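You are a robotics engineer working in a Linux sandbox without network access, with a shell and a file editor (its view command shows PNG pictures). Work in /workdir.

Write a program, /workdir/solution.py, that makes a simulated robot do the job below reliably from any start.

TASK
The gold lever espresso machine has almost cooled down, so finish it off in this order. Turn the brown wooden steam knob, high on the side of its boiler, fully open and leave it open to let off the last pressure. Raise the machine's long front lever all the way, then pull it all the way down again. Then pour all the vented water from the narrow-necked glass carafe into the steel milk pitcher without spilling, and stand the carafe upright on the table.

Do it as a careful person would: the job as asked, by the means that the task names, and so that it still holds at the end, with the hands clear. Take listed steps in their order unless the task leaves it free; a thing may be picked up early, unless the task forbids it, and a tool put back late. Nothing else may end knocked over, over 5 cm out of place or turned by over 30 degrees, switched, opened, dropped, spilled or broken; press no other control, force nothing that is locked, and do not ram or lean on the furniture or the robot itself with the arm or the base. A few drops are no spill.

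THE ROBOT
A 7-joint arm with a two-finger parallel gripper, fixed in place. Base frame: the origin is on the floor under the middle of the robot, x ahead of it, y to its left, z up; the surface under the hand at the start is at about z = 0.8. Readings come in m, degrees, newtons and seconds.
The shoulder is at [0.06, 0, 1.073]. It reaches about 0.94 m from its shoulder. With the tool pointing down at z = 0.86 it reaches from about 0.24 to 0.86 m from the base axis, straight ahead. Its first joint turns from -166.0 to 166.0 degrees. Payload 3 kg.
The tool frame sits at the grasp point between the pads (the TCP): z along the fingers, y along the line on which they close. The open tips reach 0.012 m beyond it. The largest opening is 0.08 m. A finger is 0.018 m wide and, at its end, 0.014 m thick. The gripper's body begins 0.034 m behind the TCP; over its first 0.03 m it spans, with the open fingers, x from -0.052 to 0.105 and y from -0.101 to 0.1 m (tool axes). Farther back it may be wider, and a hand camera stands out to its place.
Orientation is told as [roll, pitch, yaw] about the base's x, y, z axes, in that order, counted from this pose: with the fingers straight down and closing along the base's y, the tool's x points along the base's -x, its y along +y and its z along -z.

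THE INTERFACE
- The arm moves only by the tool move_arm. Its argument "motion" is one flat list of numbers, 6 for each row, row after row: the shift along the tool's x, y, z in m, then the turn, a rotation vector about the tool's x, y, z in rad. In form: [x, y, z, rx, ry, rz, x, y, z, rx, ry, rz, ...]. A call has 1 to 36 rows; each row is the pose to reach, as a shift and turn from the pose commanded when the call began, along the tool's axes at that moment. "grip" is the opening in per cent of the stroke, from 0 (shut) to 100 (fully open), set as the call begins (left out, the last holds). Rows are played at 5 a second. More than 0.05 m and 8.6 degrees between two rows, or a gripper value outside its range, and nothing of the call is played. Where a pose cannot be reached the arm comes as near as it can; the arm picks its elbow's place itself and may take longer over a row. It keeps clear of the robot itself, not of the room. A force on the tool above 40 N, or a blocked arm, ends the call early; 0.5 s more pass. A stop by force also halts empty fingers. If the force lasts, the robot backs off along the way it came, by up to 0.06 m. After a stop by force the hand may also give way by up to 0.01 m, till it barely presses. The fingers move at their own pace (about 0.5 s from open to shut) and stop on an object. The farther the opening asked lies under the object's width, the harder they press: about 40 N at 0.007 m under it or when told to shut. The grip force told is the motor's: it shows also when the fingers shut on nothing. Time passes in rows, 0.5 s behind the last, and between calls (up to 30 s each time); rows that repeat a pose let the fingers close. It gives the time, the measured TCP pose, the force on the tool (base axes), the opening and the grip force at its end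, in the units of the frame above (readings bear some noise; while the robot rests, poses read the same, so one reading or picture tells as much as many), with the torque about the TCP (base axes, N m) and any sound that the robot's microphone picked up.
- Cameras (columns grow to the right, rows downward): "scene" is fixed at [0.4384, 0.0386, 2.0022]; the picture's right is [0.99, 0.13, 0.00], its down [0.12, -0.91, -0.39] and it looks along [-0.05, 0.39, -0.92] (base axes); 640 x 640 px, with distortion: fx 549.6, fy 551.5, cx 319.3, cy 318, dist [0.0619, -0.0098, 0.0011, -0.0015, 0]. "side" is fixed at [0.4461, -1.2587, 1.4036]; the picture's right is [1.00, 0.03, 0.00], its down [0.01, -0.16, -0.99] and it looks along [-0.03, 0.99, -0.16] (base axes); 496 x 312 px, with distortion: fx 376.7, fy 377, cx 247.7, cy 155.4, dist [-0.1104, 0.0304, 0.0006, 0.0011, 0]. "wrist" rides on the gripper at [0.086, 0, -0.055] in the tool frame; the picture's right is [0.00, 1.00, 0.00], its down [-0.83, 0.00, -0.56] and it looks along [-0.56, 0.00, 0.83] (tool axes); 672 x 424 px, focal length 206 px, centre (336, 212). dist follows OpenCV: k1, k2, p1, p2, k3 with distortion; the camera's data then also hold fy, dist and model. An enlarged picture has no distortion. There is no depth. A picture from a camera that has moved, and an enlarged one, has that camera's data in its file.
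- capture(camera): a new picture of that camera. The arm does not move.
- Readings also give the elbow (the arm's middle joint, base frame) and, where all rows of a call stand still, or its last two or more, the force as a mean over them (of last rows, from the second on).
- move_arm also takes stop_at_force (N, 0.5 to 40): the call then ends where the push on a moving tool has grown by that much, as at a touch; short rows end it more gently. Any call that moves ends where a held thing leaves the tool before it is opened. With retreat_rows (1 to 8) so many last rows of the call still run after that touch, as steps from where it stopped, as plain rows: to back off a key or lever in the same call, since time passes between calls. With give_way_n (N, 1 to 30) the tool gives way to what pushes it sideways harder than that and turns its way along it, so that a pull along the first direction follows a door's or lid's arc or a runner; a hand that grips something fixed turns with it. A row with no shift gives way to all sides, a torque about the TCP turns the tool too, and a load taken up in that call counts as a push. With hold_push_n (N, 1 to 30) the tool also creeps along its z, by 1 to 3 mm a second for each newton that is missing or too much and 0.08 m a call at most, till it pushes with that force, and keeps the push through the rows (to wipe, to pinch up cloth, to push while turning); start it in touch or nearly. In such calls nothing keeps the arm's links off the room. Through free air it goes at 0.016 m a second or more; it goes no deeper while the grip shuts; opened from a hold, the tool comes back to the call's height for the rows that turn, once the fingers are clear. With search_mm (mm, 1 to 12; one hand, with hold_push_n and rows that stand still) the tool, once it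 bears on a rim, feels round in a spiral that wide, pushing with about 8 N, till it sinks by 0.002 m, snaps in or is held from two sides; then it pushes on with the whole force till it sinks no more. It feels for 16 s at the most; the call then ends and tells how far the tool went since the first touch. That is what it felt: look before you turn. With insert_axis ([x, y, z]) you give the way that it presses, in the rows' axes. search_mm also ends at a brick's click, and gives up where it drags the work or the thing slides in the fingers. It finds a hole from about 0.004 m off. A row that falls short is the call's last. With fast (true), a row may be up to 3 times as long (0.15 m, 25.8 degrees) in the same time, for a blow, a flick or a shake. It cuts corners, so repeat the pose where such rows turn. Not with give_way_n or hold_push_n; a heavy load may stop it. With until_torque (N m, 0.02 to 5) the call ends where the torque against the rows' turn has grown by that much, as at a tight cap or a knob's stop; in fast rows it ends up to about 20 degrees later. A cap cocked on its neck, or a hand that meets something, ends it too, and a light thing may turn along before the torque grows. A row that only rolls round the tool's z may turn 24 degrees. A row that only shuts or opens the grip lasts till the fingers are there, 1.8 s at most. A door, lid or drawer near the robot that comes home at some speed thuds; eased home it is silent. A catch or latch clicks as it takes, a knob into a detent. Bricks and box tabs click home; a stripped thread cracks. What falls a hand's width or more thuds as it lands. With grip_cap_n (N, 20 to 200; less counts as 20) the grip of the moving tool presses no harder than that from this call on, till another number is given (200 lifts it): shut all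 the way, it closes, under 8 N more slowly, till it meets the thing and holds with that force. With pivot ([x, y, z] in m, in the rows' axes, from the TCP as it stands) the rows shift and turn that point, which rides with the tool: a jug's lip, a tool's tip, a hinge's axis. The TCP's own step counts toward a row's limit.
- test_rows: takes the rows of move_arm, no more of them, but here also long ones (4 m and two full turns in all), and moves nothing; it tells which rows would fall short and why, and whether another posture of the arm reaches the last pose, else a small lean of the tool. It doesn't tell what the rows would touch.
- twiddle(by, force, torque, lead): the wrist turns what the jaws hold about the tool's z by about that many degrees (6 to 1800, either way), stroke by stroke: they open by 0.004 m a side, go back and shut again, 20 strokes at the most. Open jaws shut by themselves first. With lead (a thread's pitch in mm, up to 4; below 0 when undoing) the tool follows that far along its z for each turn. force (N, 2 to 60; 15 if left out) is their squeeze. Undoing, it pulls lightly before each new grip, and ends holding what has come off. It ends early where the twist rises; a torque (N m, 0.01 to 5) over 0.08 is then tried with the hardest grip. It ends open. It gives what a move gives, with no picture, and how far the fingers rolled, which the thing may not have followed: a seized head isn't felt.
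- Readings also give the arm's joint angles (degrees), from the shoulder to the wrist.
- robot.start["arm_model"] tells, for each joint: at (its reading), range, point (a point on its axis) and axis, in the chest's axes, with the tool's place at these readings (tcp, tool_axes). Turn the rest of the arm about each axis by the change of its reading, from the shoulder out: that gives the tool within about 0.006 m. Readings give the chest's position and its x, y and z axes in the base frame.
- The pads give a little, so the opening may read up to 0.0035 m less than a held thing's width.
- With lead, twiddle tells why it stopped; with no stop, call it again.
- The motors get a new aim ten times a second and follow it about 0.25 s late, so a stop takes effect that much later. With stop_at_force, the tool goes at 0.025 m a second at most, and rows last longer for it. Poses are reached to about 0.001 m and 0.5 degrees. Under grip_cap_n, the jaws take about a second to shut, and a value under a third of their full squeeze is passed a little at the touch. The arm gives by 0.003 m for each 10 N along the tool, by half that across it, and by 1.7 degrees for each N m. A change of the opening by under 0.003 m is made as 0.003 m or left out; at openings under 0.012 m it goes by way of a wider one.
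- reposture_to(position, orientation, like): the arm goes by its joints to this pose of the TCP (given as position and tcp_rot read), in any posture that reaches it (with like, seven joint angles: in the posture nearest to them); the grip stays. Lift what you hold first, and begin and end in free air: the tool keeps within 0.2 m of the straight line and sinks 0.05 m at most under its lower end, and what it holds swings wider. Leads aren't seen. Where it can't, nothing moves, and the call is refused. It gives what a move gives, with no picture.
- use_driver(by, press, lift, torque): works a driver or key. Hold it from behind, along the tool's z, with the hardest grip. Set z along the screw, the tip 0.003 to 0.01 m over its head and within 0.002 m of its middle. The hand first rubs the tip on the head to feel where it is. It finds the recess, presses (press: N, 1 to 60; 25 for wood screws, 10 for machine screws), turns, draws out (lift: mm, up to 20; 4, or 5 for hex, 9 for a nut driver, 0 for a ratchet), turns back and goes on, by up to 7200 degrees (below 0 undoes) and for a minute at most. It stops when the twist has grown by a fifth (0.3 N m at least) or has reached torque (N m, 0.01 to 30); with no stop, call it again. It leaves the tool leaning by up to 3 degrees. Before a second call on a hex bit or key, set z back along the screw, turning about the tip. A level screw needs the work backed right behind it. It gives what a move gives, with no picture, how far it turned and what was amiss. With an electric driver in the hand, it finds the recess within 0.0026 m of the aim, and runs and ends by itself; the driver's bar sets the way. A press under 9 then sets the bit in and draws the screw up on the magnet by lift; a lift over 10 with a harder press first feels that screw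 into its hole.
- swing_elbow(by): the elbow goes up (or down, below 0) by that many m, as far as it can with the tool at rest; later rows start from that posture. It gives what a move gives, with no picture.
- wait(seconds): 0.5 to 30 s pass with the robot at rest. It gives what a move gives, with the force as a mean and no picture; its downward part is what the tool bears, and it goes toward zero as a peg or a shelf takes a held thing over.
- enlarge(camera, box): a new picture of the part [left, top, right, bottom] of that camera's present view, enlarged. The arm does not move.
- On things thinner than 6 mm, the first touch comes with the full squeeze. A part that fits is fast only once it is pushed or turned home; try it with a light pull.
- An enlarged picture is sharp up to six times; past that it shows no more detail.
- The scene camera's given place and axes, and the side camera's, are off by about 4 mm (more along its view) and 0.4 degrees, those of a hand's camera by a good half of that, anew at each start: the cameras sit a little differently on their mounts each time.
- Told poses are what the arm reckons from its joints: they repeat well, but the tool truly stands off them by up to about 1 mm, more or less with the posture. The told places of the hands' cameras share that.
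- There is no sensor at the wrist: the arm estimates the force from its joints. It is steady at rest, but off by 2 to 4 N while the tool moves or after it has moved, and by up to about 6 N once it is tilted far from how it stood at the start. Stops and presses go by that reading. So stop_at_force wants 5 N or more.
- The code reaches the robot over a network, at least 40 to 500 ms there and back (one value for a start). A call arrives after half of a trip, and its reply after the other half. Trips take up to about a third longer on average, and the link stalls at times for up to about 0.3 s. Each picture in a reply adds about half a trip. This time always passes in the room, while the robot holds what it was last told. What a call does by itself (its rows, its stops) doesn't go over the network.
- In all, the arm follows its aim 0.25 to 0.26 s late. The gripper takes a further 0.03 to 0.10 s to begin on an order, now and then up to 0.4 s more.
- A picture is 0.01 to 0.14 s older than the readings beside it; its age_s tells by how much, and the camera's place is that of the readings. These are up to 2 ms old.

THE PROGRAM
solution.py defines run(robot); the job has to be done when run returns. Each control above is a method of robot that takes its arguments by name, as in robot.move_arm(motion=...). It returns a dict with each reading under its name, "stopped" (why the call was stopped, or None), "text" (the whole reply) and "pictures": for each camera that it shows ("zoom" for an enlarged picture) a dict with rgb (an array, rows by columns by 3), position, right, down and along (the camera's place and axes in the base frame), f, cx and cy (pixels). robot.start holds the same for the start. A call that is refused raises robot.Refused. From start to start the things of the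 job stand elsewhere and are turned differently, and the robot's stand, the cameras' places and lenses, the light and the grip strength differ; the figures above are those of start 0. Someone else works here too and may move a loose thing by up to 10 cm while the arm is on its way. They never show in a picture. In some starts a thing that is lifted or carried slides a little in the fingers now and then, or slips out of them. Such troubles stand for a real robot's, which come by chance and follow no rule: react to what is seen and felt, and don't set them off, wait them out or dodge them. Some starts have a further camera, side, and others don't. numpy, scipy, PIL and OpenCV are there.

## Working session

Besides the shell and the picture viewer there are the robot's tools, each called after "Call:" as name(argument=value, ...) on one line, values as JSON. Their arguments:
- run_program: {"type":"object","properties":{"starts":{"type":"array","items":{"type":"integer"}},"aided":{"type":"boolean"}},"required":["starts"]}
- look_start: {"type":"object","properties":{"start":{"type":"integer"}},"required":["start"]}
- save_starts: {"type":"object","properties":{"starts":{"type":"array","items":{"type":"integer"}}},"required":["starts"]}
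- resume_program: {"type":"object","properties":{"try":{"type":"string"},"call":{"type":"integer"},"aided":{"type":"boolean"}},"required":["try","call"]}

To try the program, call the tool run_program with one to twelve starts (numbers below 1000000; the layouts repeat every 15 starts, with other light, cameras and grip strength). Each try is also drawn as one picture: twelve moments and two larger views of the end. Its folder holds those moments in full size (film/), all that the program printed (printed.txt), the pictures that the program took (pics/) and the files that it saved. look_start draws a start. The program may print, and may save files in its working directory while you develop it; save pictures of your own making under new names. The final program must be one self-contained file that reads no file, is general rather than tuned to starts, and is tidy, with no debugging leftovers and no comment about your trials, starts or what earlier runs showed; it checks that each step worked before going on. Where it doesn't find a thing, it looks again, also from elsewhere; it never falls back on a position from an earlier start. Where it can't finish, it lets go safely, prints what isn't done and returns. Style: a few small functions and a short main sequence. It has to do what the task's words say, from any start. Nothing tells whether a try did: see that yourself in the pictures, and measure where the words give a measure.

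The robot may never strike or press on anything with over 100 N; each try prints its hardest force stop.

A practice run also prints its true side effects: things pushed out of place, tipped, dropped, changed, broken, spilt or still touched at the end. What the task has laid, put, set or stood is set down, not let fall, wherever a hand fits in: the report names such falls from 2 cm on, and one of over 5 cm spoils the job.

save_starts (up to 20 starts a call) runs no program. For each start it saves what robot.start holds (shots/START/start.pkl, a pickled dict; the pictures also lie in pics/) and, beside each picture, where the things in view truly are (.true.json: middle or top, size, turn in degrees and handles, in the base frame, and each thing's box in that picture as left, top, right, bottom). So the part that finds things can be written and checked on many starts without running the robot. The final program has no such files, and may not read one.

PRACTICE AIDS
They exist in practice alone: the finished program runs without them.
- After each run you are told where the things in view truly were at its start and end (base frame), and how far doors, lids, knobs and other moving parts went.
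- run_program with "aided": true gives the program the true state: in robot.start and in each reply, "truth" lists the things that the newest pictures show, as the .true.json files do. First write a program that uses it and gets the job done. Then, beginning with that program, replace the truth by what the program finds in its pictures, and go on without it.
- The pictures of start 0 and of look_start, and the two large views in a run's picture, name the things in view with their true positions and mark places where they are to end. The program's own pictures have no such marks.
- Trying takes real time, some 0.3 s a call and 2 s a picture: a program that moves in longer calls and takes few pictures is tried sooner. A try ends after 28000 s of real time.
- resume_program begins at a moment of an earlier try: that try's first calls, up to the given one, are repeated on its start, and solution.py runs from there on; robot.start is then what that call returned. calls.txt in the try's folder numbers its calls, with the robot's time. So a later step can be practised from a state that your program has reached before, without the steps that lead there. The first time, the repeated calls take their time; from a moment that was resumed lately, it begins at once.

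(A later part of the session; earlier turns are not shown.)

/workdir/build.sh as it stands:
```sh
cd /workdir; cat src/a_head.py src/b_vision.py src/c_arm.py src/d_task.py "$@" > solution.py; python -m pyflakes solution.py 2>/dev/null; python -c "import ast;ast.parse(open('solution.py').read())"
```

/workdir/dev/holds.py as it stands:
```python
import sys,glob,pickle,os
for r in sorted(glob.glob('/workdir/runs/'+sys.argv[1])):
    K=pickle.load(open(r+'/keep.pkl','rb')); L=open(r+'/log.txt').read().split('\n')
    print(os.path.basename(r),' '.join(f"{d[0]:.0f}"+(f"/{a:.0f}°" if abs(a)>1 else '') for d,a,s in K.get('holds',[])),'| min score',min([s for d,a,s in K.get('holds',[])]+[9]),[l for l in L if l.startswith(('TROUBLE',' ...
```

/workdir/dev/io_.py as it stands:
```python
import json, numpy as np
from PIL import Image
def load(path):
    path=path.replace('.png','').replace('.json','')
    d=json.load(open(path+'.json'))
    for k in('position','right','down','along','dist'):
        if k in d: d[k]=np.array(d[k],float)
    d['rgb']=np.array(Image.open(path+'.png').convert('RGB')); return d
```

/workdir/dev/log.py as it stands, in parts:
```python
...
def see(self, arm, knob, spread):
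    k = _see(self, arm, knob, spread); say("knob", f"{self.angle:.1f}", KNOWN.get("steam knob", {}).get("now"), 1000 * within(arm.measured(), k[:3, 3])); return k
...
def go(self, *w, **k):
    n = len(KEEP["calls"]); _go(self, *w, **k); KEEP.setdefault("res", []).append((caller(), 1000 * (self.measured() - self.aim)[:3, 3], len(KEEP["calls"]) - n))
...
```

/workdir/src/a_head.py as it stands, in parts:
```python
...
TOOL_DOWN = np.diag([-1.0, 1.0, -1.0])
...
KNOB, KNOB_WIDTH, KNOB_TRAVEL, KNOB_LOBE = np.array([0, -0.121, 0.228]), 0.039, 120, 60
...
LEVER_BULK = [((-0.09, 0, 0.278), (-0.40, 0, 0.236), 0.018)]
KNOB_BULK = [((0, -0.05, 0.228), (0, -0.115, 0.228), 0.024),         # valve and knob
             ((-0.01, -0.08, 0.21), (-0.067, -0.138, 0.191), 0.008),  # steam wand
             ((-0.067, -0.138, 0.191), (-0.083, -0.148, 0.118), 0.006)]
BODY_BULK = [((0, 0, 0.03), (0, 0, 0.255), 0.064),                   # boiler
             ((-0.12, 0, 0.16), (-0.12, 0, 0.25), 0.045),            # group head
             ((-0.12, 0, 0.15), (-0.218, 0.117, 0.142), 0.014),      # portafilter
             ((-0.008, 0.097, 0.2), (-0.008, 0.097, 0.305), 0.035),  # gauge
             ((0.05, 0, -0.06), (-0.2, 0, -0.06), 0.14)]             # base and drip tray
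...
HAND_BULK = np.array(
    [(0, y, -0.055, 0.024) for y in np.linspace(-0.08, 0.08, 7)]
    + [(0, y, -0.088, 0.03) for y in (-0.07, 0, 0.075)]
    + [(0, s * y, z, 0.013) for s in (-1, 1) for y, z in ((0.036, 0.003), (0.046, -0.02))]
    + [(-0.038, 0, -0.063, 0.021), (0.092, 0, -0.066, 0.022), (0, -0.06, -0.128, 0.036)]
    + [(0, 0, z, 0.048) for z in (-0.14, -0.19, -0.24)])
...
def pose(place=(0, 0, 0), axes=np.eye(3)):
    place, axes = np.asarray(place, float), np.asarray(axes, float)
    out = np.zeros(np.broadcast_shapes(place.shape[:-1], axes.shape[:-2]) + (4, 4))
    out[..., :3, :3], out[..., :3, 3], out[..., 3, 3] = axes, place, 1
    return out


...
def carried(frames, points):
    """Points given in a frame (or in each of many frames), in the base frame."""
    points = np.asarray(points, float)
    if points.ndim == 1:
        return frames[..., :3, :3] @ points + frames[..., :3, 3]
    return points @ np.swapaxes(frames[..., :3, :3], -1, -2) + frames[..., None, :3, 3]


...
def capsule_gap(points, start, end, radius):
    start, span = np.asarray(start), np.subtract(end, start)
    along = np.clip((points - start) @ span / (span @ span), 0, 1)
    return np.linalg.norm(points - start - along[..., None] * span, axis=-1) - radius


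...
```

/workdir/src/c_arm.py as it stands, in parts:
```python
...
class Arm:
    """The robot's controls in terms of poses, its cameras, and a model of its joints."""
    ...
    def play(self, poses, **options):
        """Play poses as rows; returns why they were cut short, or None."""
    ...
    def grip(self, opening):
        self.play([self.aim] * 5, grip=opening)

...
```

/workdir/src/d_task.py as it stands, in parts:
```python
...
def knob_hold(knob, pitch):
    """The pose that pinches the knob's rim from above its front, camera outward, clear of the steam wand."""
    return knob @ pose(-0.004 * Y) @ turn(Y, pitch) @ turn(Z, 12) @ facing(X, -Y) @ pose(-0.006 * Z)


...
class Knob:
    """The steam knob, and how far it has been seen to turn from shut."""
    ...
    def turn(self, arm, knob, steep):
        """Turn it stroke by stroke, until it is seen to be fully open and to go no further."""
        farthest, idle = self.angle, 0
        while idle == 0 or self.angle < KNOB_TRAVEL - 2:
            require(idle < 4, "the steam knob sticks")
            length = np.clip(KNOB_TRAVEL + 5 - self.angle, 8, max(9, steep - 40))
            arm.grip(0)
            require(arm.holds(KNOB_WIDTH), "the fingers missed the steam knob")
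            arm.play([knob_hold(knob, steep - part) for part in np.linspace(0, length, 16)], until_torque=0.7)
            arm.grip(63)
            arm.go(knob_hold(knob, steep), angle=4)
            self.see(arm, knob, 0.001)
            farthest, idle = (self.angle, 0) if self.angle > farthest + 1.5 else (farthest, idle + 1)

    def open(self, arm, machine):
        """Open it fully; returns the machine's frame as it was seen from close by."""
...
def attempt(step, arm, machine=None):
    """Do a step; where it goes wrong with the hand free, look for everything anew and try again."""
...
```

Call:
run_program(starts=[117,118,119,120,121,122,123,124,125,126,127,128], aided=false)

```text
start 117: the program ran to its end; ended at 320 s after 207 calls; force stops 0; side effects: none; picture: runs/032_start117/film.png
truly, at the start (base frame, m): steam knob middle [0.672, 0.672, 1.028], turned to 0.0 degrees (shut 0.0, open 120.0); brew lever middle [0.373, 0.542, 1.048], turned to -0.0 degrees (shut 0.0, open 62.0); glass carafe middle [0.581, 0.246, 0.871], turned 129.0 degrees; milk pitcher middle [0.726, 0.439, 0.847], turned 26.0 degrees; wooden table top [0.848, 0.141, 0.8], turned -45.0 degrees
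truly, at the end (base frame, m): steam knob middle [0.672, 0.672, 1.028], turned to 120.0 degrees (shut 0.0, open 120.0); brew lever middle [0.373, 0.542, 1.048], turned to -0.0 degrees (shut 0.0, open 62.0); glass carafe middle [0.583, 0.244, 0.871], turned 129.0 degrees; milk pitcher middle [0.726, 0.439, 0.847], turned 26.0 degrees; wooden table top [0.848, 0.141, 0.8], turned -45.0 degrees; espresso cup middle [0.503, 0.376, 0.828], turned -135.0 degrees; basket box lid middle [0.726, 0.247, 0.864], turned to -0.0 degrees (shut 0.0, open 150.0); espresso cup middle [0.45, 0.451, 0.828], turned 155.0 degrees; basket box middle [0.726, 0.251, 0.832], turned 177.0 degrees; piston rod middle [0.504, 0.673, 1.072], slid to -0.0 (shut 0.0, open 0.036)
truly, parts that move: steam knob turns from 0 (shut) to 120 (open) degrees: 0 at the start, 0 to 120 on the way, 120 at the end; brew lever turns from 0 (shut) to 62 (open) degrees: -0 at the start, -0 to 62 on the way, -0 at the end; piston rod slides from 0 (shut) to 36 (open) mm: -0 at the start, -0 to 33.5 on the way, -0 at the end; gauge needle turns from 0 (shut) to 270 (open) degrees: 7.5 at the start, 6.4 to 7.5 on the way, 6.4 at the end; steam wand turns from 0 (shut) to 55 (open) degrees: -0 at the start, -0 to -0 on the way, -0 at the end; boiler switch turns from 0 (shut) to 50 (open) degrees: -0 at the start, -0 to -0 on the way, -0 at the end; dial turns from 0 (shut) to 355 (open) degrees: 0 at the start, 0 to 0 on the way, 0 at the end; basket box lid turns from 0 (shut) to 150 (open) degrees: -0 at the start, -0 to -0 on the way, -0 at the end

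start 118: the program ran to its end; ended at 346 s after 204 calls; force stops 0; side effects: none; picture: runs/032_start118/film.png
truly, at the start (base frame, m): steam knob middle [0.671, 0.672, 1.028], turned to 0.0 degrees (shut 0.0, open 120.0); brew lever middle [0.372, 0.542, 1.048], turned to -0.0 degrees (shut 0.0, open 62.0); glass carafe middle [0.361, 0.064, 0.871], turned 143.0 degrees; milk pitcher middle [0.55, 0.263, 0.847], turned 68.0 degrees; wooden table top [0.848, 0.141, 0.8], turned -45.0 degrees
truly, at the end (base frame, m): steam knob middle [0.672, 0.673, 1.028], turned to 120.0 degrees (shut 0.0, open 120.0); brew lever middle [0.374, 0.541, 1.048], turned to -0.0 degrees (shut 0.0, open 62.0); glass carafe middle [0.362, 0.065, 0.871], turned 143.0 degrees; milk pitcher middle [0.55, 0.263, 0.847], turned 68.0 degrees; wooden table top [0.848, 0.141, 0.8], turned -45.0 degrees; basket box lid middle [0.635, 0.156, 0.864], turned to -0.0 degrees (shut 0.0, open 150.0)
truly, parts that move: steam knob turns from 0 (shut) to 120 (open) degrees: 0 at the start, 0 to 120 on the way, 120 at the end; brew lever turns from 0 (shut) to 62 (open) degrees: -0 at the start, -0 to 62 on the way, -0 at the end; piston rod slides from 0 (shut) to 36 (open) mm: -0 at the start, -0 to 33.5 on the way, -0 at the end; gauge needle turns from 0 (shut) to 270 (open) degrees: 7.5 at the start, 7.5 to 7.5 on the way, 7.5 at the end; steam wand turns from 0 (shut) to 55 (open) degrees: -0 at the start, -0 to -0 on the way, -0 at the end; boiler switch turns from 0 (shut) to 50 (open) degrees: -0 at the start, -0 to -0 on the way, -0 at the end; dial turns from 0 (shut) to 355 (open) degrees: 0 at the start, 0 to 0 on the way, 0 at the end; basket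 box lid turns from 0 (shut) to 150 (open) degrees: -0 at the start, -0 to -0 on the way, -0 at the end

start 119: the program ran to its end; ended at 303 s after 205 calls; force stops 0; side effects: none; picture: runs/032_start119/film.png
truly, at the start (base frame, m): steam knob middle [0.671, 0.672, 1.028], turned to 0.0 degrees (shut 0.0, open 120.0); brew lever middle [0.372, 0.542, 1.048], turned to -0.0 degrees (shut 0.0, open 62.0); glass carafe middle [0.491, 0.193, 0.871], turned 91.0 degrees; milk pitcher middle [0.652, 0.537, 0.847], turned 151.0 degrees; wooden table top [0.848, 0.141, 0.8], turned -45.0 degrees
truly, at the end (base frame, m): steam knob middle [0.673, 0.673, 1.028], turned to 119.9 degrees (shut 0.0, open 120.0); brew lever middle [0.374, 0.541, 1.048], turned to 0.0 degrees (shut 0.0, open 62.0); glass carafe middle [0.488, 0.196, 0.871], turned 93.0 degrees; milk pitcher middle [0.652, 0.537, 0.847], turned 151.0 degrees; wooden table top [0.848, 0.141, 0.8], turned -45.0 degrees; basket box lid middle [0.657, 0.249, 0.864], turned to -0.0 degrees (shut 0.0, open 150.0); basket box middle [0.658, 0.253, 0.832], turned 177.0 degrees
truly, parts that move: steam knob turns from 0 (shut) to 120 (open) degrees: 0 at the start, 0 to 120 on the way, 119.9 at the end; brew lever turns from 0 (shut) to 62 (open) degrees: -0 at the start, -0 to 62 on the way, 0 at the end; piston rod slides from 0 (shut) to 36 (open) mm: -0 at the start, -0 to 33.5 on the way, 0 at the end; gauge needle turns from 0 (shut) to 270 (open) degrees: 7.5 at the start, 7.5 to 7.5 on the way, 7.5 at the end; steam wand turns from 0 (shut) to 55 (open) degrees: -0 at the start, -0 to -0 on the way, -0 at the end; boiler switch turns from 0 (shut) to 50 (open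) degrees: -0 at the start, -0 to -0 on the way, -0 at the end; dial turns from 0 (shut) to 355 (open) degrees: 0 at the start, 0 to 0 on the way, 0 at the end; basket box lid turns from 0 (shut) to 150 (open) degrees: -0 at the start, -0 to -0 on the way, -0 at the end

start 120: the program ran to its end; ended at 384 s after 223 calls; force stops 0; side effects: none; picture: runs/032_start120/film.png
truly, at the start (base frame, m): steam knob middle [0.636, 0.707, 1.028], turned to 0.0 degrees (shut 0.0, open 120.0); brew lever middle [0.337, 0.578, 1.048], turned to -0.0 degrees (shut 0.0, open 62.0); glass carafe middle [0.341, 0.166, 0.871], turned -41.0 degrees; milk pitcher middle [0.593, 0.492, 0.847], turned -101.0 degrees; wooden table top [0.812, 0.176, 0.8], turned -45.0 degrees
truly, at the end (base frame, m): steam knob middle [0.636, 0.708, 1.028], turned to 120.0 degrees (shut 0.0, open 120.0); brew lever middle [0.337, 0.577, 1.048], turned to 0.0 degrees (shut 0.0, open 62.0); glass carafe middle [0.343, 0.164, 0.871], turned -41.0 degrees; milk pitcher middle [0.593, 0.492, 0.847], turned -101.0 degrees; wooden table top [0.812, 0.176, 0.8], turned -45.0 degrees; espresso cup middle [0.4, 0.344, 0.828], turned -135.0 degrees; espresso cup middle [0.347, 0.418, 0.828], turned 155.0 degrees
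truly, parts that move: steam knob turns from 0 (shut) to 120 (open) degrees: 0 at the start, 0 to 120 on the way, 120 at the end; brew lever turns from 0 (shut) to 62 (open) degrees: -0 at the start, -0 to 62 on the way, 0 at the end; piston rod slides from 0 (shut) to 36 (open) mm: -0 at the start, -0 to 33.5 on the way, 0 at the end; gauge needle turns from 0 (shut) to 270 (open) degrees: 7.5 at the start, 7.5 to 7.5 on the way, 7.5 at the end; steam wand turns from 0 (shut) to 55 (open) degrees: -0 at the start, -0 to -0 on the way, -0 at the end; boiler switch turns from 0 (shut) to 50 (open) degrees: -0 at the start, -0 to -0 on the way, -0 at the end; dial turns from 0 (shut) to 355 (open) degrees: 0 at the start, 0 to 0 on the way, 0 at the end; basket box lid turns from 0 (shut) to 150 (open) degrees: -0 at the start, -0 to -0 on the way, -0 at the end

start 121: the program ran to its end; ended at 343 s after 220 calls; force stops 0; side effects: none; picture: runs/032_start121/film.png
truly, at the start (base frame, m): steam knob middle [0.636, 0.707, 1.028], turned to 0.0 degrees (shut 0.0, open 120.0); brew lever middle [0.337, 0.578, 1.048], turned to -0.0 degrees (shut 0.0, open 62.0); glass carafe middle [0.348, 0.091, 0.871], turned 16.0 degrees; milk pitcher middle [0.587, 0.491, 0.847], turned -56.0 degrees; wooden table top [0.812, 0.176, 0.8], turned -45.0 degrees
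truly, at the end (base frame, m): steam knob middle [0.637, 0.707, 1.028], turned to 120.0 degrees (shut 0.0, open 120.0); brew lever middle [0.338, 0.577, 1.048], turned to -0.0 degrees (shut 0.0, open 62.0); glass carafe middle [0.349, 0.09, 0.871], turned 16.0 degrees; milk pitcher middle [0.587, 0.491, 0.847], turned -56.0 degrees; wooden table top [0.812, 0.176, 0.8], turned -45.0 degrees; basket box lid middle [0.562, 0.153, 0.864], turned to -0.0 degrees (shut 0.0, open 150.0); basket box middle [0.562, 0.158, 0.832], turned 177.0 degrees
truly, parts that move: steam knob turns from 0 (shut) to 120 (open) degrees: 0 at the start, 0 to 120 on the way, 120 at the end; brew lever turns from 0 (shut) to 62 (open) degrees: -0 at the start, -0 to 62 on the way, -0 at the end; piston rod slides from 0 (shut) to 36 (open) mm: -0 at the start, -0 to 33.5 on the way, -0 at the end; gauge needle turns from 0 (shut) to 270 (open) degrees: 7.5 at the start, 6.4 to 7.5 on the way, 6.4 at the end; steam wand turns from 0 (shut) to 55 (open) degrees: -0 at the start, -0 to -0 on the way, -0 at the end; boiler switch turns from 0 (shut) to 50 (open) degrees: -0 at the start, -0 to -0 on the way, -0 at the end; dial turns from 0 (shut) to 355 (open) degrees: 0 at the start, 0 to 0 on the way, 0 at the end; basket box lid turns from 0 (shut) to 150 (open) degrees: -0 at the start, -0 to -0 on the way, -0 at the end

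start 122: the program ran to its end; ended at 316 s after 213 calls; force stops 0; side effects: none; picture: runs/032_start122/film.png
truly, at the start (base frame, m): steam knob middle [0.636, 0.707, 1.028], turned to 0.0 degrees (shut 0.0, open 120.0); brew lever middle [0.337, 0.578, 1.048], turned to -0.0 degrees (shut 0.0, open 62.0); glass carafe middle [0.351, 0.096, 0.871], turned -45.0 degrees; milk pitcher middle [0.546, 0.45, 0.847], turned -23.0 degrees; wooden table top [0.812, 0.176, 0.8], turned -45.0 degrees
truly, at the end (base frame, m): steam knob middle [0.637, 0.707, 1.028], turned to 119.8 degrees (shut 0.0, open 120.0); brew lever middle [0.338, 0.577, 1.048], turned to -0.0 degrees (shut 0.0, open 62.0); glass carafe middle [0.348, 0.097, 0.871], turned -46.0 degrees; milk pitcher middle [0.546, 0.45, 0.847], turned -23.0 degrees; wooden table top [0.812, 0.176, 0.8], turned -45.0 degrees; basket box lid middle [0.547, 0.138, 0.864], turned to -0.0 degrees (shut 0.0, open 150.0); basket box middle [0.547, 0.143, 0.832], turned 177.0 degrees
truly, parts that move: steam knob turns from 0 (shut) to 120 (open) degrees: 0 at the start, 0 to 120 on the way, 119.8 at the end; brew lever turns from 0 (shut) to 62 (open) degrees: -0 at the start, -0 to 62 on the way, -0 at the end; piston rod slides from 0 (shut) to 36 (open) mm: -0 at the start, -0 to 33.5 on the way, -0 at the end; gauge needle turns from 0 (shut) to 270 (open) degrees: 7.5 at the start, 6.4 to 7.5 on the way, 6.4 at the end; steam wand turns from 0 (shut) to 55 (open) degrees: -0 at the start, -0 to -0 on the way, -0 at the end; boiler switch turns from 0 (shut) to 50 (open) degrees: -0 at the start, -0 to -0 on the way, -0 at the end; dial turns from 0 (shut) to 355 (open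) degrees: 0 at the start, 0 to 0 on the way, 0 at the end; basket box lid turns from 0 (shut) to 150 (open) degrees: -0 at the start, -0 to -0 on the way, -0 at the end

start 123: the program ran to its end; ended at 346 s after 218 calls; force stops 0; side effects: none; picture: runs/032_start123/film.png
truly, at the start (base frame, m): steam knob middle [0.671, 0.672, 1.028], turned to 0.0 degrees (shut 0.0, open 120.0); brew lever middle [0.372, 0.542, 1.048], turned to -0.0 degrees (shut 0.0, open 62.0); glass carafe middle [0.373, 0.1, 0.871], turned 10.0 degrees; milk pitcher middle [0.688, 0.356, 0.847], turned 106.0 degrees; wooden table top [0.848, 0.141, 0.8], turned -45.0 degrees
truly, at the end (base frame, m): steam knob middle [0.672, 0.673, 1.028], turned to 120.0 degrees (shut 0.0, open 120.0); brew lever middle [0.374, 0.542, 1.048], turned to 0.0 degrees (shut 0.0, open 62.0); glass carafe middle [0.373, 0.101, 0.871], turned 15.0 degrees; milk pitcher middle [0.688, 0.356, 0.847], turned 106.0 degrees; wooden table top [0.848, 0.141, 0.8], turned -45.0 degrees; basket box lid middle [0.595, 0.116, 0.864], turned to -0.0 degrees (shut 0.0, open 150.0); basket box middle [0.595, 0.12, 0.832], turned 177.0 degrees; espresso cup middle [0.373, 0.246, 0.828], turned -135.0 degrees
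truly, parts that move: steam knob turns from 0 (shut) to 120 (open) degrees: 0 at the start, 0 to 120 on the way, 120 at the end; brew lever turns from 0 (shut) to 62 (open) degrees: -0 at the start, -0 to 62 on the way, 0 at the end; piston rod slides from 0 (shut) to 36 (open) mm: -0 at the start, -0 to 33.5 on the way, 0 at the end; gauge needle turns from 0 (shut) to 270 (open) degrees: 7.5 at the start, 7.5 to 7.5 on the way, 7.5 at the end; steam wand turns from 0 (shut) to 55 (open) degrees: -0 at the start, -0 to -0 on the way, -0 at the end; boiler switch turns from 0 (shut) to 50 (open) degrees: -0 at the start, -0 to -0 on the way, -0 at the end; dial turns from 0 (shut) to 355 (open) degrees: 0 at the start, 0 to 0 on the way, 0 at the end; basket box lid turns from 0 (shut) to 150 (open) degrees: -0 at the start, -0 to -0 on the way, -0 at the end

start 124: the program ran to its end; ended at 272 s after 196 calls; force stops 0; side effects: none; picture: runs/032_start124/film.png
truly, at the start (base frame, m): steam knob middle [0.95, 0.05, 1.028], turned to 0.0 degrees (shut 0.0, open 120.0); brew lever middle [0.647, 0.17, 1.048], turned to -0.0 degrees (shut 0.0, open 62.0); glass carafe middle [0.431, -0.152, 0.871], turned 86.0 degrees; milk pitcher middle [0.602, 0.024, 0.847], turned -168.0 degrees; wooden table top [0.699, -0.45, 0.8], turned -90.0 degrees
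truly, at the end (base frame, m): steam knob middle [0.95, 0.05, 1.028], turned to 120.0 degrees (shut 0.0, open 120.0); brew lever middle [0.647, 0.17, 1.048], turned to -0.0 degrees (shut 0.0, open 62.0); glass carafe middle [0.427, -0.152, 0.871], turned 87.0 degrees; milk pitcher middle [0.602, 0.024, 0.847], turned -168.0 degrees; wooden table top [0.699, -0.45, 0.8], turned -90.0 degrees; basket box lid middle [0.501, -0.289, 0.864], turned to -0.0 degrees (shut 0.0, open 150.0); basket box middle [0.504, -0.286, 0.832], turned 131.0 degrees; espresso cup middle [0.435, -0.04, 0.828], turned 180.0 degrees; espresso cup middle [0.45, 0.05, 0.828], turned 110.0 degrees
truly, parts that move: steam knob turns from 0 (shut) to 120 (open) degrees: 0 at the start, 0 to 120 on the way, 120 at the end; brew lever turns from 0 (shut) to 62 (open) degrees: -0 at the start, -0 to 62 on the way, -0 at the end; piston rod slides from 0 (shut) to 36 (open) mm: -0 at the start, -0 to 33.5 on the way, -0 at the end; gauge needle turns from 0 (shut) to 270 (open) degrees: 7.5 at the start, 0.3 to 7.5 on the way, 0.3 at the end; steam wand turns from 0 (shut) to 55 (open) degrees: -0 at the start, -0 to -0 on the way, -0 at the end; boiler switch turns from 0 (shut) to 50 (open) degrees: -0 at the start, -0 to -0 on the way, -0 at the end; dial turns from 0 (shut) to 355 (open) degrees: 0 at the start, 0 to 0 on the way, 0 at the end; basket box lid turns from 0 (shut) to 150 (open) degrees: -0 at the start, -0 to -0 on the way, -0 at the end

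start 125: the program ran to its end; ended at 412 s after 258 calls; force stops 0; side effects: none; picture: runs/032_start125/film.png
truly, at the start (base frame, m): steam knob middle [0.707, 0.636, 1.028], turned to 0.0 degrees (shut 0.0, open 120.0); brew lever middle [0.408, 0.507, 1.048], turned to -0.0 degrees (shut 0.0, open 62.0); glass carafe middle [0.464, 0.106, 0.871], turned 104.0 degrees; milk pitcher middle [0.719, 0.535, 0.847], turned -164.0 degrees; wooden table top [0.883, 0.105, 0.8], turned -45.0 degrees
truly, at the end (base frame, m): steam knob middle [0.707, 0.636, 1.028], turned to 120.0 degrees (shut 0.0, open 120.0); brew lever middle [0.408, 0.507, 1.048], turned to -0.0 degrees (shut 0.0, open 62.0); glass carafe middle [0.464, 0.108, 0.871], turned 104.0 degrees; milk pitcher middle [0.719, 0.535, 0.847], turned -164.0 degrees; wooden table top [0.883, 0.105, 0.8], turned -45.0 degrees; basket box lid middle [0.682, 0.132, 0.864], turned to -0.0 degrees (shut 0.0, open 150.0); basket box middle [0.682, 0.136, 0.832], turned 177.0 degrees; espresso cup middle [0.46, 0.262, 0.828], turned -135.0 degrees
truly, parts that move: steam knob turns from 0 (shut) to 120 (open) degrees: 0 at the start, 0 to 120 on the way, 120 at the end; brew lever turns from 0 (shut) to 62 (open) degrees: -0 at the start, -0 to 62 on the way, -0 at the end; piston rod slides from 0 (shut) to 36 (open) mm: -0 at the start, -0 to 33.5 on the way, -0 at the end; gauge needle turns from 0 (shut) to 270 (open) degrees: 7.5 at the start, 6.4 to 7.5 on the way, 6.4 at the end; steam wand turns from 0 (shut) to 55 (open) degrees: -0 at the start, -0 to -0 on the way, -0 at the end; boiler switch turns from 0 (shut) to 50 (open) degrees: -0 at the start, -0 to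 -0 on the way, -0 at the end; dial turns from 0 (shut) to 355 (open) degrees: 0 at the start, 0 to 0 on the way, 0 at the end; basket box lid turns from 0 (shut) to 150 (open) degrees: -0 at the start, -0 to -0 on the way, -0 at the end

start 126: the program ran to its end; ended at 271 s after 174 calls; force stops 0; side effects: none; picture: runs/032_start126/film.png
truly, at the start (base frame, m): steam knob middle [0.9, 0.0, 1.028], turned to 0.0 degrees (shut 0.0, open 120.0); brew lever middle [0.597, 0.12, 1.048], turned to -0.0 degrees (shut 0.0, open 62.0); glass carafe middle [0.362, -0.36, 0.871], turned 26.0 degrees; milk pitcher middle [0.601, -0.176, 0.847], turned -93.0 degrees; wooden table top [0.649, -0.5, 0.8], turned -90.0 degrees
truly, at the end (base frame, m): steam knob middle [0.9, 0.0, 1.028], turned to 120.0 degrees (shut 0.0, open 120.0); brew lever middle [0.597, 0.12, 1.048], turned to 0.1 degrees (shut 0.0, open 62.0); glass carafe middle [0.363, -0.359, 0.871], turned 26.0 degrees; milk pitcher middle [0.601, -0.176, 0.847], turned -93.0 degrees; wooden table top [0.649, -0.5, 0.8], turned -90.0 degrees; basket box lid middle [0.547, -0.339, 0.864], turned to -0.0 degrees (shut 0.0, open 150.0)
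truly, parts that move: steam knob turns from 0 (shut) to 120 (open) degrees: 0 at the start, 0 to 120 on the way, 120 at the end; brew lever turns from 0 (shut) to 62 (open) degrees: -0 at the start, -0 to 62 on the way, 0.1 at the end; piston rod slides from 0 (shut) to 36 (open) mm: -0 at the start, -0 to 33.5 on the way, 0 at the end; gauge needle turns from 0 (shut) to 270 (open) degrees: 7.5 at the start, 6.4 to 7.5 on the way, 6.4 at the end; steam wand turns from 0 (shut) to 55 (open) degrees: -0 at the start, -0 to -0 on the way, -0 at the end; dial turns from 0 (shut) to 355 (open) degrees: 0 at the start, 0 to 0 on the way, 0 at the end; basket box lid turns from 0 (shut) to 150 (open) degrees: -0 at the start, -0 to -0 on the way, -0 at the end

start 127: the program ran to its end; ended at 362 s after 209 calls; force stops 0; side effects: none; picture: runs/032_start127/film.png
truly, at the start (base frame, m): steam knob middle [0.636, 0.707, 1.028], turned to 0.0 degrees (shut 0.0, open 120.0); brew lever middle [0.337, 0.578, 1.048], turned to -0.0 degrees (shut 0.0, open 62.0); glass carafe middle [0.472, 0.266, 0.871], turned -13.0 degrees; milk pitcher middle [0.762, 0.434, 0.847], turned 33.0 degrees; wooden table top [0.812, 0.176, 0.8], turned -45.0 degrees
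truly, at the end (base frame, m): steam knob middle [0.637, 0.707, 1.028], turned to 120.0 degrees (shut 0.0, open 120.0); brew lever middle [0.338, 0.577, 1.048], turned to -0.0 degrees (shut 0.0, open 62.0); glass carafe middle [0.476, 0.266, 0.871], turned -13.0 degrees; milk pitcher middle [0.762, 0.434, 0.847], turned 33.0 degrees; wooden table top [0.812, 0.176, 0.8], turned -45.0 degrees; espresso cup middle [0.469, 0.412, 0.828], turned -135.0 degrees; espresso cup middle [0.416, 0.487, 0.828], turned 155.0 degrees
truly, parts that move: steam knob turns from 0 (shut) to 120 (open) degrees: 0 at the start, 0 to 120 on the way, 120 at the end; brew lever turns from 0 (shut) to 62 (open) degrees: -0 at the start, -0 to 62 on the way, -0 at the end; piston rod slides from 0 (shut) to 36 (open) mm: -0 at the start, -0 to 33.5 on the way, -0 at the end; gauge needle turns from 0 (shut) to 270 (open) degrees: 7.5 at the start, 6.4 to 7.5 on the way, 6.4 at the end; steam wand turns from 0 (shut) to 55 (open) degrees: -0 at the start, -0 to -0 on the way, -0 at the end; boiler switch turns from 0 (shut) to 50 (open) degrees: -0 at the start, -0 to -0 on the way, -0 at the end; dial turns from 0 (shut) to 355 (open) degrees: 0 at the start, 0 to 0 on the way, 0 at the end; basket box lid turns from 0 (shut) to 150 (open) degrees: -0 at the start, -0 to -0 on the way, -0 at the end

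start 128: the program ran to its end; ended at 376 s after 219 calls; force stops 0; side effects: none; picture: runs/032_start128/film.png
truly, at the start (base frame, m): steam knob middle [0.742, -0.601, 1.028], turned to 0.0 degrees (shut 0.0, open 120.0); brew lever middle [0.613, -0.302, 1.048], turned to -0.0 degrees (shut 0.0, open 62.0); glass carafe middle [0.163, -0.315, 0.871], turned -114.0 degrees; milk pitcher middle [0.454, -0.609, 0.847], turned -75.0 degrees; wooden table top [0.211, -0.777, 0.8], turned -135.0 degrees
truly, at the end (base frame, m): steam knob middle [0.742, -0.601, 1.028], turned to 120.0 degrees (shut 0.0, open 120.0); brew lever middle [0.612, -0.302, 1.048], turned to -0.0 degrees (shut 0.0, open 62.0); glass carafe middle [0.163, -0.319, 0.871], turned -107.0 degrees; milk pitcher middle [0.454, -0.609, 0.847], turned -75.0 degrees; wooden table top [0.211, -0.777, 0.8], turned -135.0 degrees; basket box lid middle [0.187, -0.524, 0.864], turned to -0.0 degrees (shut 0.0, open 150.0); basket box middle [0.191, -0.525, 0.832], turned 87.0 degrees; espresso cup middle [0.317, -0.303, 0.828], turned 135.0 degrees
truly, parts that move: steam knob turns from 0 (shut) to 120 (open) degrees: 0 at the start, 0 to 120 on the way, 120 at the end; brew lever turns from 0 (shut) to 62 (open) degrees: -0 at the start, -0 to 62 on the way, -0 at the end; piston rod slides from 0 (shut) to 36 (open) mm: -0 at the start, -0 to 33.5 on the way, -0 at the end; gauge needle turns from 0 (shut) to 270 (open) degrees: 7.5 at the start, 7.5 to 7.5 on the way, 7.5 at the end; steam wand turns from 0 (shut) to 55 (open) degrees: -0 at the start, -0 to -0 on the way, -0 at the end; boiler switch turns from 0 (shut) to 50 (open) degrees: -0 at the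 start, -0 to -0 on the way, -0 at the end; dial turns from 0 (shut) to 355 (open) degrees: 0 at the start, 0 to 0 on the way, 0 at the end; basket box lid turns from 0 (shut) to 150 (open) degrees: -0 at the start, -0 to -0 on the way, -0 at the end
```

```bash
cd /workdir; python dev/holds.py '032_*'; grep -E "^knob" runs/032_start125/log.txt | cut -c1-80; for r in runs/032_*; do grep -c ^knob $r/log.txt; done | tr '\n' ' '
```

```text
032_start117 0 0 0 -0 0 1 0 1 0 -0 -0 -1 -1 -1 1 | min score 0.56 []
032_start118 0 0 0 -1 -1 0 0 -0 0 -0 0 -0 -0 -1 0 | min score 0.59 ['STOP 91 stopped in row 10: the torque grew by the amount asked; the commanded pose is now the measured one [0.3, 1.2, -0.6]']
032_start119 1 1 1 0 1 1 1 1 0 0 -0 -0 1 0 1 | min score 0.48 ['STOP 85 stopped in row 9: the torque grew by the amount asked; the commanded pose is now the measured one [-0.4, -0.2, 1.1]', 'STOP 91 stopped in row 10: the torque grew by the amount asked; the commanded pose is now the measured one [1.6, 0.8, -0.4]']
032_start120 1 1 1 -0 0 1 -0 0 0 1 1 0 -0 1 2 | min score 0.53 []
032_start121 -1 -2 -1 -0 -0 0 -1 -0 -0 -1 -2 -1 -1 -1 -2 | min score 0.52 []
032_start122 1 1 1 2 0 0 -0 1 0 -0 -0 0 -1 0 0 | min score 0.47 ['STOP 91 stopped in row 7: the torque grew by the amount asked; the commanded pose is now the measured one [0.0, 0.0, -0.1]']
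032_start123 1 1 -3/4° -4/4° -3/4° -4/4° -4/4° -4/4° -5/4° -4/4° -4/4° -4/4° -4/4° -4/4° -6 | min score 0.49 []
032_start124 1 1 1 2 1 1 1 1 1 1 0 -0 0 1 1 | min score 0.57 []
032_start125 0 -0 0 1 -0 -0 -1 -0 -1 -1 -1 -1 -0 -1 -0 | min score 0.46 []
032_start126 0 0 0 0 -0 0 1 -0 -0 -1 -0 -0 0 -0 -0 | min score 0.56 []
032_start127 1 1 1 1 1 1 1 1 1 1 0 1 1 0 -0 | min score 0.48 ['STOP 91 stopped in row 10: the torque grew by the amount asked; the commanded pose is now the measured one [2.2, 0.2, 3.8]']
032_start128 -1 -1 -1 -4 -5 -4 -3 -5 -5 -5 -6 -4 -4 -4 -5 | min score 0.53 []
knob 0.2 None [-4.4  1.2 54.7]
knob 3.9 None [-4.1 -0.3  6. ]
knob 6.3 None [-4.6 -0.3  7. ]
knob 17.2 None [-4.  -0.9  6.2]
knob 22.2 None [-4.7 -0.3  7. ]
knob 25.4 None [-4.4 -0.5  6.3]
knob 36.2 None [-4.4 -0.7  6.3]
knob 40.0 None [-4.2  0.4  7.1]
knob 43.0 None [-3.4  0.3  6.6]
knob 53.1 None [-3.9 -0.8  6.3]
knob 58.7 None [-4.4 -0.3  6.7]
knob 60.3 None [-3.2 -1.2  6.5]
knob 70.1 None [-2.9 -0.8  6.5]
knob 75.6 None [-3.6 -0.5  6.8]
knob 77.9 None [-3.6 -0.6  6.1]
knob 88.4 None [-3.8 -0.7  6. ]
knob 94.4 None [-3.4 -0.6  6.1]
knob 99.3 None [-3.9  0.1  6.5]
knob 110.0 None [-4.  -1.2  6. ]
knob 112.5 None [-3.1 -0.3  6. ]
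knob 118.5 None [-3.  -0.5  6.4]
knob 119.9 None [-3.2 -0.1  6.1]
14 14 14 16 16 14 15 9 22 9 14 16 
```

```bash
cd /workdir; cat > dev/t8.py <<'EOF'
exec(open('/workdir/dev/v.py').read())
np.set_printoptions(precision=1)
for r in sorted(glob.glob('/workdir/runs/032_*')+glob.glob('/workdir/runs/027_*')+glob.glob('/workdir/runs/026_*')):
    K=pickle.load(open(r+'/keep.pkl','rb'))
    ang=[float(l.split()[1]) for l in open(r+'/log.txt') if l.startswith('knob')]
    P=[]
    for c in K['calls']:
        if c[1][1]=='turn' or (c[1][1]=='go' and c[1][2]=='turn'):
            R=Rotation.from_euler('xyz',c[7],degrees=True).as_matrix()@TOOL_DOWN
            P.append((c[1][1],np.degrees(np.arctan2(-R[2,2],np.sqrt(max(0,np.cos(np.radians(12))**2-R[2,2]**2))))))
    g=[c[4] for c in K['calls'] if c[1][1]=='turn']
    print(r[-12:],int(r.split('start')[1])%15,'pitch %.0f..%.0f'%(np.median([p for n,p in P if n=='go']),np.median([p for n,p in P if n=='turn'])),'grip %.0f'%np.median(g),np.diff(ang).round().astype(int))
knob=pose(KNOB)
for p in (60,50,45,40,35,30,25,20):
    c=carried(knob_hold(knob,p),HAND_BULK[:,:3]); 
    print(p,[round(1000*float((capsule_gap(c,*k)-HAND_BULK[:,3]).min())) for k in KNOB_BULK[1:]+BODY_BULK+LEVER_BULK])
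EOF
python dev/t8.py
```

```text
/026_start30 0 pitch nan..41 grip 45 [ 7 11  7 11  7 11  7 11  8 11  6 10  8  6  0]
/026_start33 3 pitch nan..41 grip 40 [ 8 10  8 11  6 10  8 10  7 11  4 10 10  7  0]
/026_start34 4 pitch nan..41 grip 31 [18 18 19 19 19 19  8  0]
/026_start35 5 pitch nan..41 grip 32 [ 6 10  8 10  7 10  4 10 10 10 10  9 10  7  0]
/026_start37 7 pitch nan..41 grip 40 [10 10 12 10 11 11 11 10 11 10  8  6  0]
/026_start39 9 pitch nan..40 grip 33 [12 10 11 11 10 10 10 11 11 10  8  6 -1]
/026_start41 11 pitch nan..41 grip 41 [10 10 10 10 10  9 11 10 10  9 11  8  4  0]
/026_start42 12 pitch nan..41 grip 29 [11 10 11 10 12 11 12 10 10 11  8  5  0]
/027_start42 12 pitch nan..41 grip 29 [11 10 11  9 10  9 11 10 11 10 10  7  0]
/027_start43 13 pitch nan..40 grip 30 [ 9 12 12  8 12  6 12  6 12  7 13  7  4  0]
/027_start44 14 pitch nan..41 grip 23 [ 5 11  7  9  9 10  7 10  8 11  7 10  8  7  0]
/027_start46 1 pitch nan..40 grip 43 [10 10 11 10 12  7 11  7 11  7 11  7  6  0]
/027_start47 2 pitch nan..41 grip 42 [ 8 11 11 10 11 10 11  8 11 11 11  8  0]
/027_start51 6 pitch nan..41 grip 20 [20 19 19 18 17 19  8 -1]
032_start117 12 pitch nan..41 grip 27 [12 10 12  8 11  7 12 11 11 12  6  6  0]
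032_start118 13 pitch nan..41 grip 42 [10 11 11 10 11  7 11  8 12  9 11  9  0]
032_start119 14 pitch nan..41 grip 42 [11 11 12 10 11 11 10 11 11 11  9  3  0]
032_start120 0 pitch nan..41 grip 31 [ 5 11  7 11  8 10  9 10  8 11  7 10  8  7  0]
032_start121 1 pitch nan..40 grip 39 [ 6 11  5 11  8 10  8 11  7 10  8 11  7  6  0]
032_start122 2 pitch nan..41 grip 43 [10 11 11 10 10 10 10  9 11 10 11  7 -1]
032_start123 3 pitch nan..41 grip 36 [10 11 11 10 10  8 11  7 11  7 11  8  6  0]
032_start124 4 pitch nan..41 grip 39 [18 18 18 17 18 17 14  0]
032_start125 5 pitch nan..40 grip 23 [ 4  2 11  5  3 11  4  3 10  6  2 10  6  2 10  6  5 11  2  6  1]
032_start126 6 pitch nan..40 grip 26 [20 19 20 18 18 18  7  0]
032_start127 7 pitch nan..41 grip 39 [10 11 10 10 10  9 11 10 11 10 11  7  0]
032_start128 8 pitch nan..40 grip 37 [ 6 12  7 12  6 12  6 12  6 12  6 13  6  6  0]
60 [0, 21, 30, 70, 128, 145, 147, 77]
50 [-1, 13, 32, 64, 119, 147, 142, 72]
45 [-2, 9, 33, 60, 115, 148, 140, 70]
40 [-6, 3, 34, 57, 112, 149, 135, 68]
35 [-8, -2, 35, 54, 110, 150, 127, 67]
30 [-10, -6, 37, 51, 108, 151, 120, 67]
25 [-15, -13, 38, 49, 107, 152, 113, 67]
20 [-22, -20, 39, 47, 106, 153, 107, 68]
numpy/_core/fromnumeric.py:3860: RuntimeWarning: Mean of empty slice.
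  return _methods._mean(a, axis=axis, dtype=dtype,
numpy/_core/_methods.py:144: RuntimeWarning: invalid value encountered in scalar divide
  ret = ret.dtype.type(ret / rcount)
```

```bash
cd /workdir; python - <<'EOF'
p='src/d_task.py'; s=open(p).read()
s=s.replace("8, max(9, steep - 40))","8, max(9, steep - 40) + idle)")
s=s.replace('"""Turn it stroke by stroke, until it is seen to be fully open and to go no further."""','"""Turn it stroke by stroke, with longer ones where it slips, until it is seen to be fully open and stay so."""')
open(p,'w').write(s)
EOF
awk 'length>120' src/*; cat > dev/knoblow.py <<'EOF'

def _turn(self, arm, knob, steep):
    for end in (40, 38, 37, 36, 35, 34):
        arm.grip(0)
        arm.play([knob_hold(knob, p) for p in np.linspace(steep, end, 16)], until_torque=0.7)
        a = arm.reading
        arm.grip(63); b = arm.reading
        arm.go(knob_hold(knob, steep), angle=4)
        self.see(arm, knob, 0.001)
        print(steep, end, round(self.angle), a["ft_force"], b["ft_force"], b["moment"], arm.reading["ft_force"])
Knob.turn = _turn
def _run(robot):
    arm = Arm(robot)
    attempt(Knob().open, arm)
EOF
sh build.sh dev/log.py dev/knoblow.py
```

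```text
(no output)
```

Call:
run_program(starts=[125,53], aided=true)

```text
start 125: the program ran to its end; ended at 88 s after 55 calls; force stops 0; side effects: none; picture: runs/033_start125/film.png
truly, at the start (base frame, m): steam knob middle [0.707, 0.636, 1.028], turned to 0.0 degrees (shut 0.0, open 120.0); brew lever middle [0.408, 0.507, 1.048], turned to -0.0 degrees (shut 0.0, open 62.0); glass carafe middle [0.464, 0.106, 0.871], turned 104.0 degrees; milk pitcher middle [0.719, 0.535, 0.847], turned -164.0 degrees; wooden table top [0.883, 0.105, 0.8], turned -45.0 degrees
truly, at the end (base frame, m): steam knob middle [0.707, 0.636, 1.028], turned to 62.2 degrees (shut 0.0, open 120.0); brew lever middle [0.408, 0.507, 1.048], turned to -0.0 degrees (shut 0.0, open 62.0); glass carafe middle [0.464, 0.106, 0.871], turned 104.0 degrees; milk pitcher middle [0.719, 0.535, 0.847], turned -164.0 degrees; wooden table top [0.883, 0.105, 0.8], turned -45.0 degrees; steam wand middle [0.67, 0.604, 0.984], turned to -0.0 degrees (shut 0.0, open 55.0); piston rod middle [0.539, 0.638, 1.072], slid to -0.0 (shut 0.0, open 0.036); boiler cap middle [0.622, 0.721, 1.094], turned -45.0 degrees; portafilter middle [0.476, 0.643, 0.948], turned 175.0 degrees; lever espresso machine middle [0.553, 0.667, 0.967], turned -45.0 degrees; drip grate middle [0.513, 0.612, 0.831], turned -45.0 degrees; lever espresso machine plug middle [0.939, 0.67, 0.93], turned -45.0 degrees; drip tray middle [0.513, 0.612, 0.821], turned -45.0 degrees; boiler switch middle [0.55, 0.761, 0.859], turned to -0.0 degrees (shut 0.0, open 50.0); lever espresso machine cord middle [0.851, 0.716, 0.818]
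truly, parts that move: steam knob turns from 0 (shut) to 120 (open) degrees: 0 at the start, 0 to 62.2 on the way, 62.2 at the end; brew lever turns from 0 (shut) to 62 (open) degrees: -0 at the start, -0 to -0 on the way, -0 at the end; piston rod slides from 0 (shut) to 36 (open) mm: -0 at the start, -0 to -0 on the way, -0 at the end; gauge needle turns from 0 (shut) to 270 (open) degrees: 7.5 at the start, 7.5 to 7.5 on the way, 7.5 at the end; steam wand turns from 0 (shut) to 55 (open) degrees: -0 at the start, -0 to -0 on the way, -0 at the end; boiler switch turns from 0 (shut) to 50 (open) degrees: -0 at the start, -0 to -0 on the way, -0 at the end; dial turns from 0 (shut) to 355 (open) degrees: 0 at the start, 0 to 0 on the way, 0 at the end
51 40 5 [1.5, 2.4, 4.8] [0.0, 0.0, 3.9] [-0.33, 0.28, 0.12] [-0.9, -0.5, 2.2]
51 38 10 [3.0, 3.1, 4.3] [0.1, -0.2, 0.8] [-0.02, 0.07, 0.08] [-1.1, 0.0, 1.9]
51 37 24 [2.1, 2.3, 3.1] [-1.0, 0.6, 0.7] [-0.19, -0.14, 0.04] [-1.3, 0.4, 1.2]
51 36 40 [2.3, 5.1, 2.2] [-0.4, 0.6, 0.1] [-0.22, 0.01, 0.12] [-0.7, -0.9, 0.9]
51 35 45 [2.6, 3.1, 4.1] [-0.7, 1.4, 1.7] [-0.41, 0.07, 0.02] [-1.3, 1.3, 1.0]
51 34 62 [3.6, 1.8, 4.2] [-0.9, 0.6, 0.9] [-0.09, -0.02, 0.09] [-0.9, -0.4, 0.5]

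start 53: the program ran to its end; ended at 91 s after 54 calls; force stops 0; side effects: none; picture: runs/033_start53/film.png
truly, at the start (base frame, m): steam knob middle [0.743, -0.601, 1.028], turned to 0.0 degrees (shut 0.0, open 120.0); brew lever middle [0.613, -0.302, 1.048], turned to -0.0 degrees (shut 0.0, open 62.0); glass carafe middle [0.163, -0.315, 0.871], turned -114.0 degrees; milk pitcher middle [0.454, -0.608, 0.847], turned -75.0 degrees; wooden table top [0.212, -0.777, 0.8], turned -135.0 degrees
truly, at the end (base frame, m): steam knob middle [0.743, -0.601, 1.028], turned to 90.0 degrees (shut 0.0, open 120.0); brew lever middle [0.613, -0.302, 1.048], turned to -0.0 degrees (shut 0.0, open 62.0); glass carafe middle [0.163, -0.315, 0.871], turned -114.0 degrees; milk pitcher middle [0.454, -0.608, 0.847], turned -75.0 degrees; wooden table top [0.212, -0.777, 0.8], turned -135.0 degrees; piston rod middle [0.744, -0.433, 1.072], slid to -0.0 (shut 0.0, open 0.036); steam wand middle [0.711, -0.563, 0.984], turned to -0.0 degrees (shut 0.0, open 55.0); boiler cap middle [0.827, -0.516, 1.094], turned -135.0 degrees; portafilter middle [0.749, -0.37, 0.948], turned 85.0 degrees; lever espresso machine middle [0.773, -0.446, 0.967], turned -135.0 degrees; drip grate middle [0.718, -0.406, 0.831], turned -135.0 degrees; lever espresso machine plug middle [0.777, -0.833, 0.93], turned -135.0 degrees; drip tray middle [0.718, -0.406, 0.821], turned -135.0 degrees; boiler switch middle [0.867, -0.444, 0.859], turned to -0.0 degrees (shut 0.0, open 50.0); lever espresso machine cord middle [0.822, -0.744, 0.818]
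truly, parts that move: steam knob turns from 0 (shut) to 120 (open) degrees: 0 at the start, 0 to 90 on the way, 90 at the end; brew lever turns from 0 (shut) to 62 (open) degrees: -0 at the start, -0 to -0 on the way, -0 at the end; piston rod slides from 0 (shut) to 36 (open) mm: -0 at the start, -0 to -0 on the way, -0 at the end; gauge needle turns from 0 (shut) to 270 (open) degrees: 7.5 at the start, 7.5 to 7.5 on the way, 7.5 at the end; steam wand turns from 0 (shut) to 55 (open) degrees: -0 at the start, -0 to -0 on the way, -0 at the end; boiler switch turns from 0 (shut) to 50 (open) degrees: -0 at the start, -0 to -0 on the way, -0 at the end; dial turns from 0 (shut) to 355 (open) degrees: 0 at the start, 0 to 0 on the way, 0 at the end
52 40 11 [-0.6, -2.9, 2.7] [-1.5, -1.4, 1.1] [0.12, -0.03, -0.12] [-0.9, -0.5, 1.3]
52 38 24 [-0.7, -3.1, 3.1] [-2.2, -1.8, 1.1] [0.07, -0.04, 0.01] [-0.6, -1.5, 1.4]
52 37 40 [1.1, -1.8, 3.7] [-2.5, -1.1, 1.8] [0.04, 0.04, -0.02] [-0.4, -0.5, 2.2]
52 36 55 [-0.2, -2.1, 2.5] [-1.5, -1.5, 1.6] [0.16, 0.12, -0.06] [-1.6, 0.3, 0.9]
52 35 72 [0.3, -1.5, 2.7] [-1.2, -1.2, 2.3] [0.07, 0.11, -0.04] [-1.2, -1.3, 1.6]
52 34 90 [0.6, -2.2, 3.7] [-1.9, -1.7, 1.7] [0.09, 0.04, 0.0] [-0.8, -0.7, 1.6]
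```

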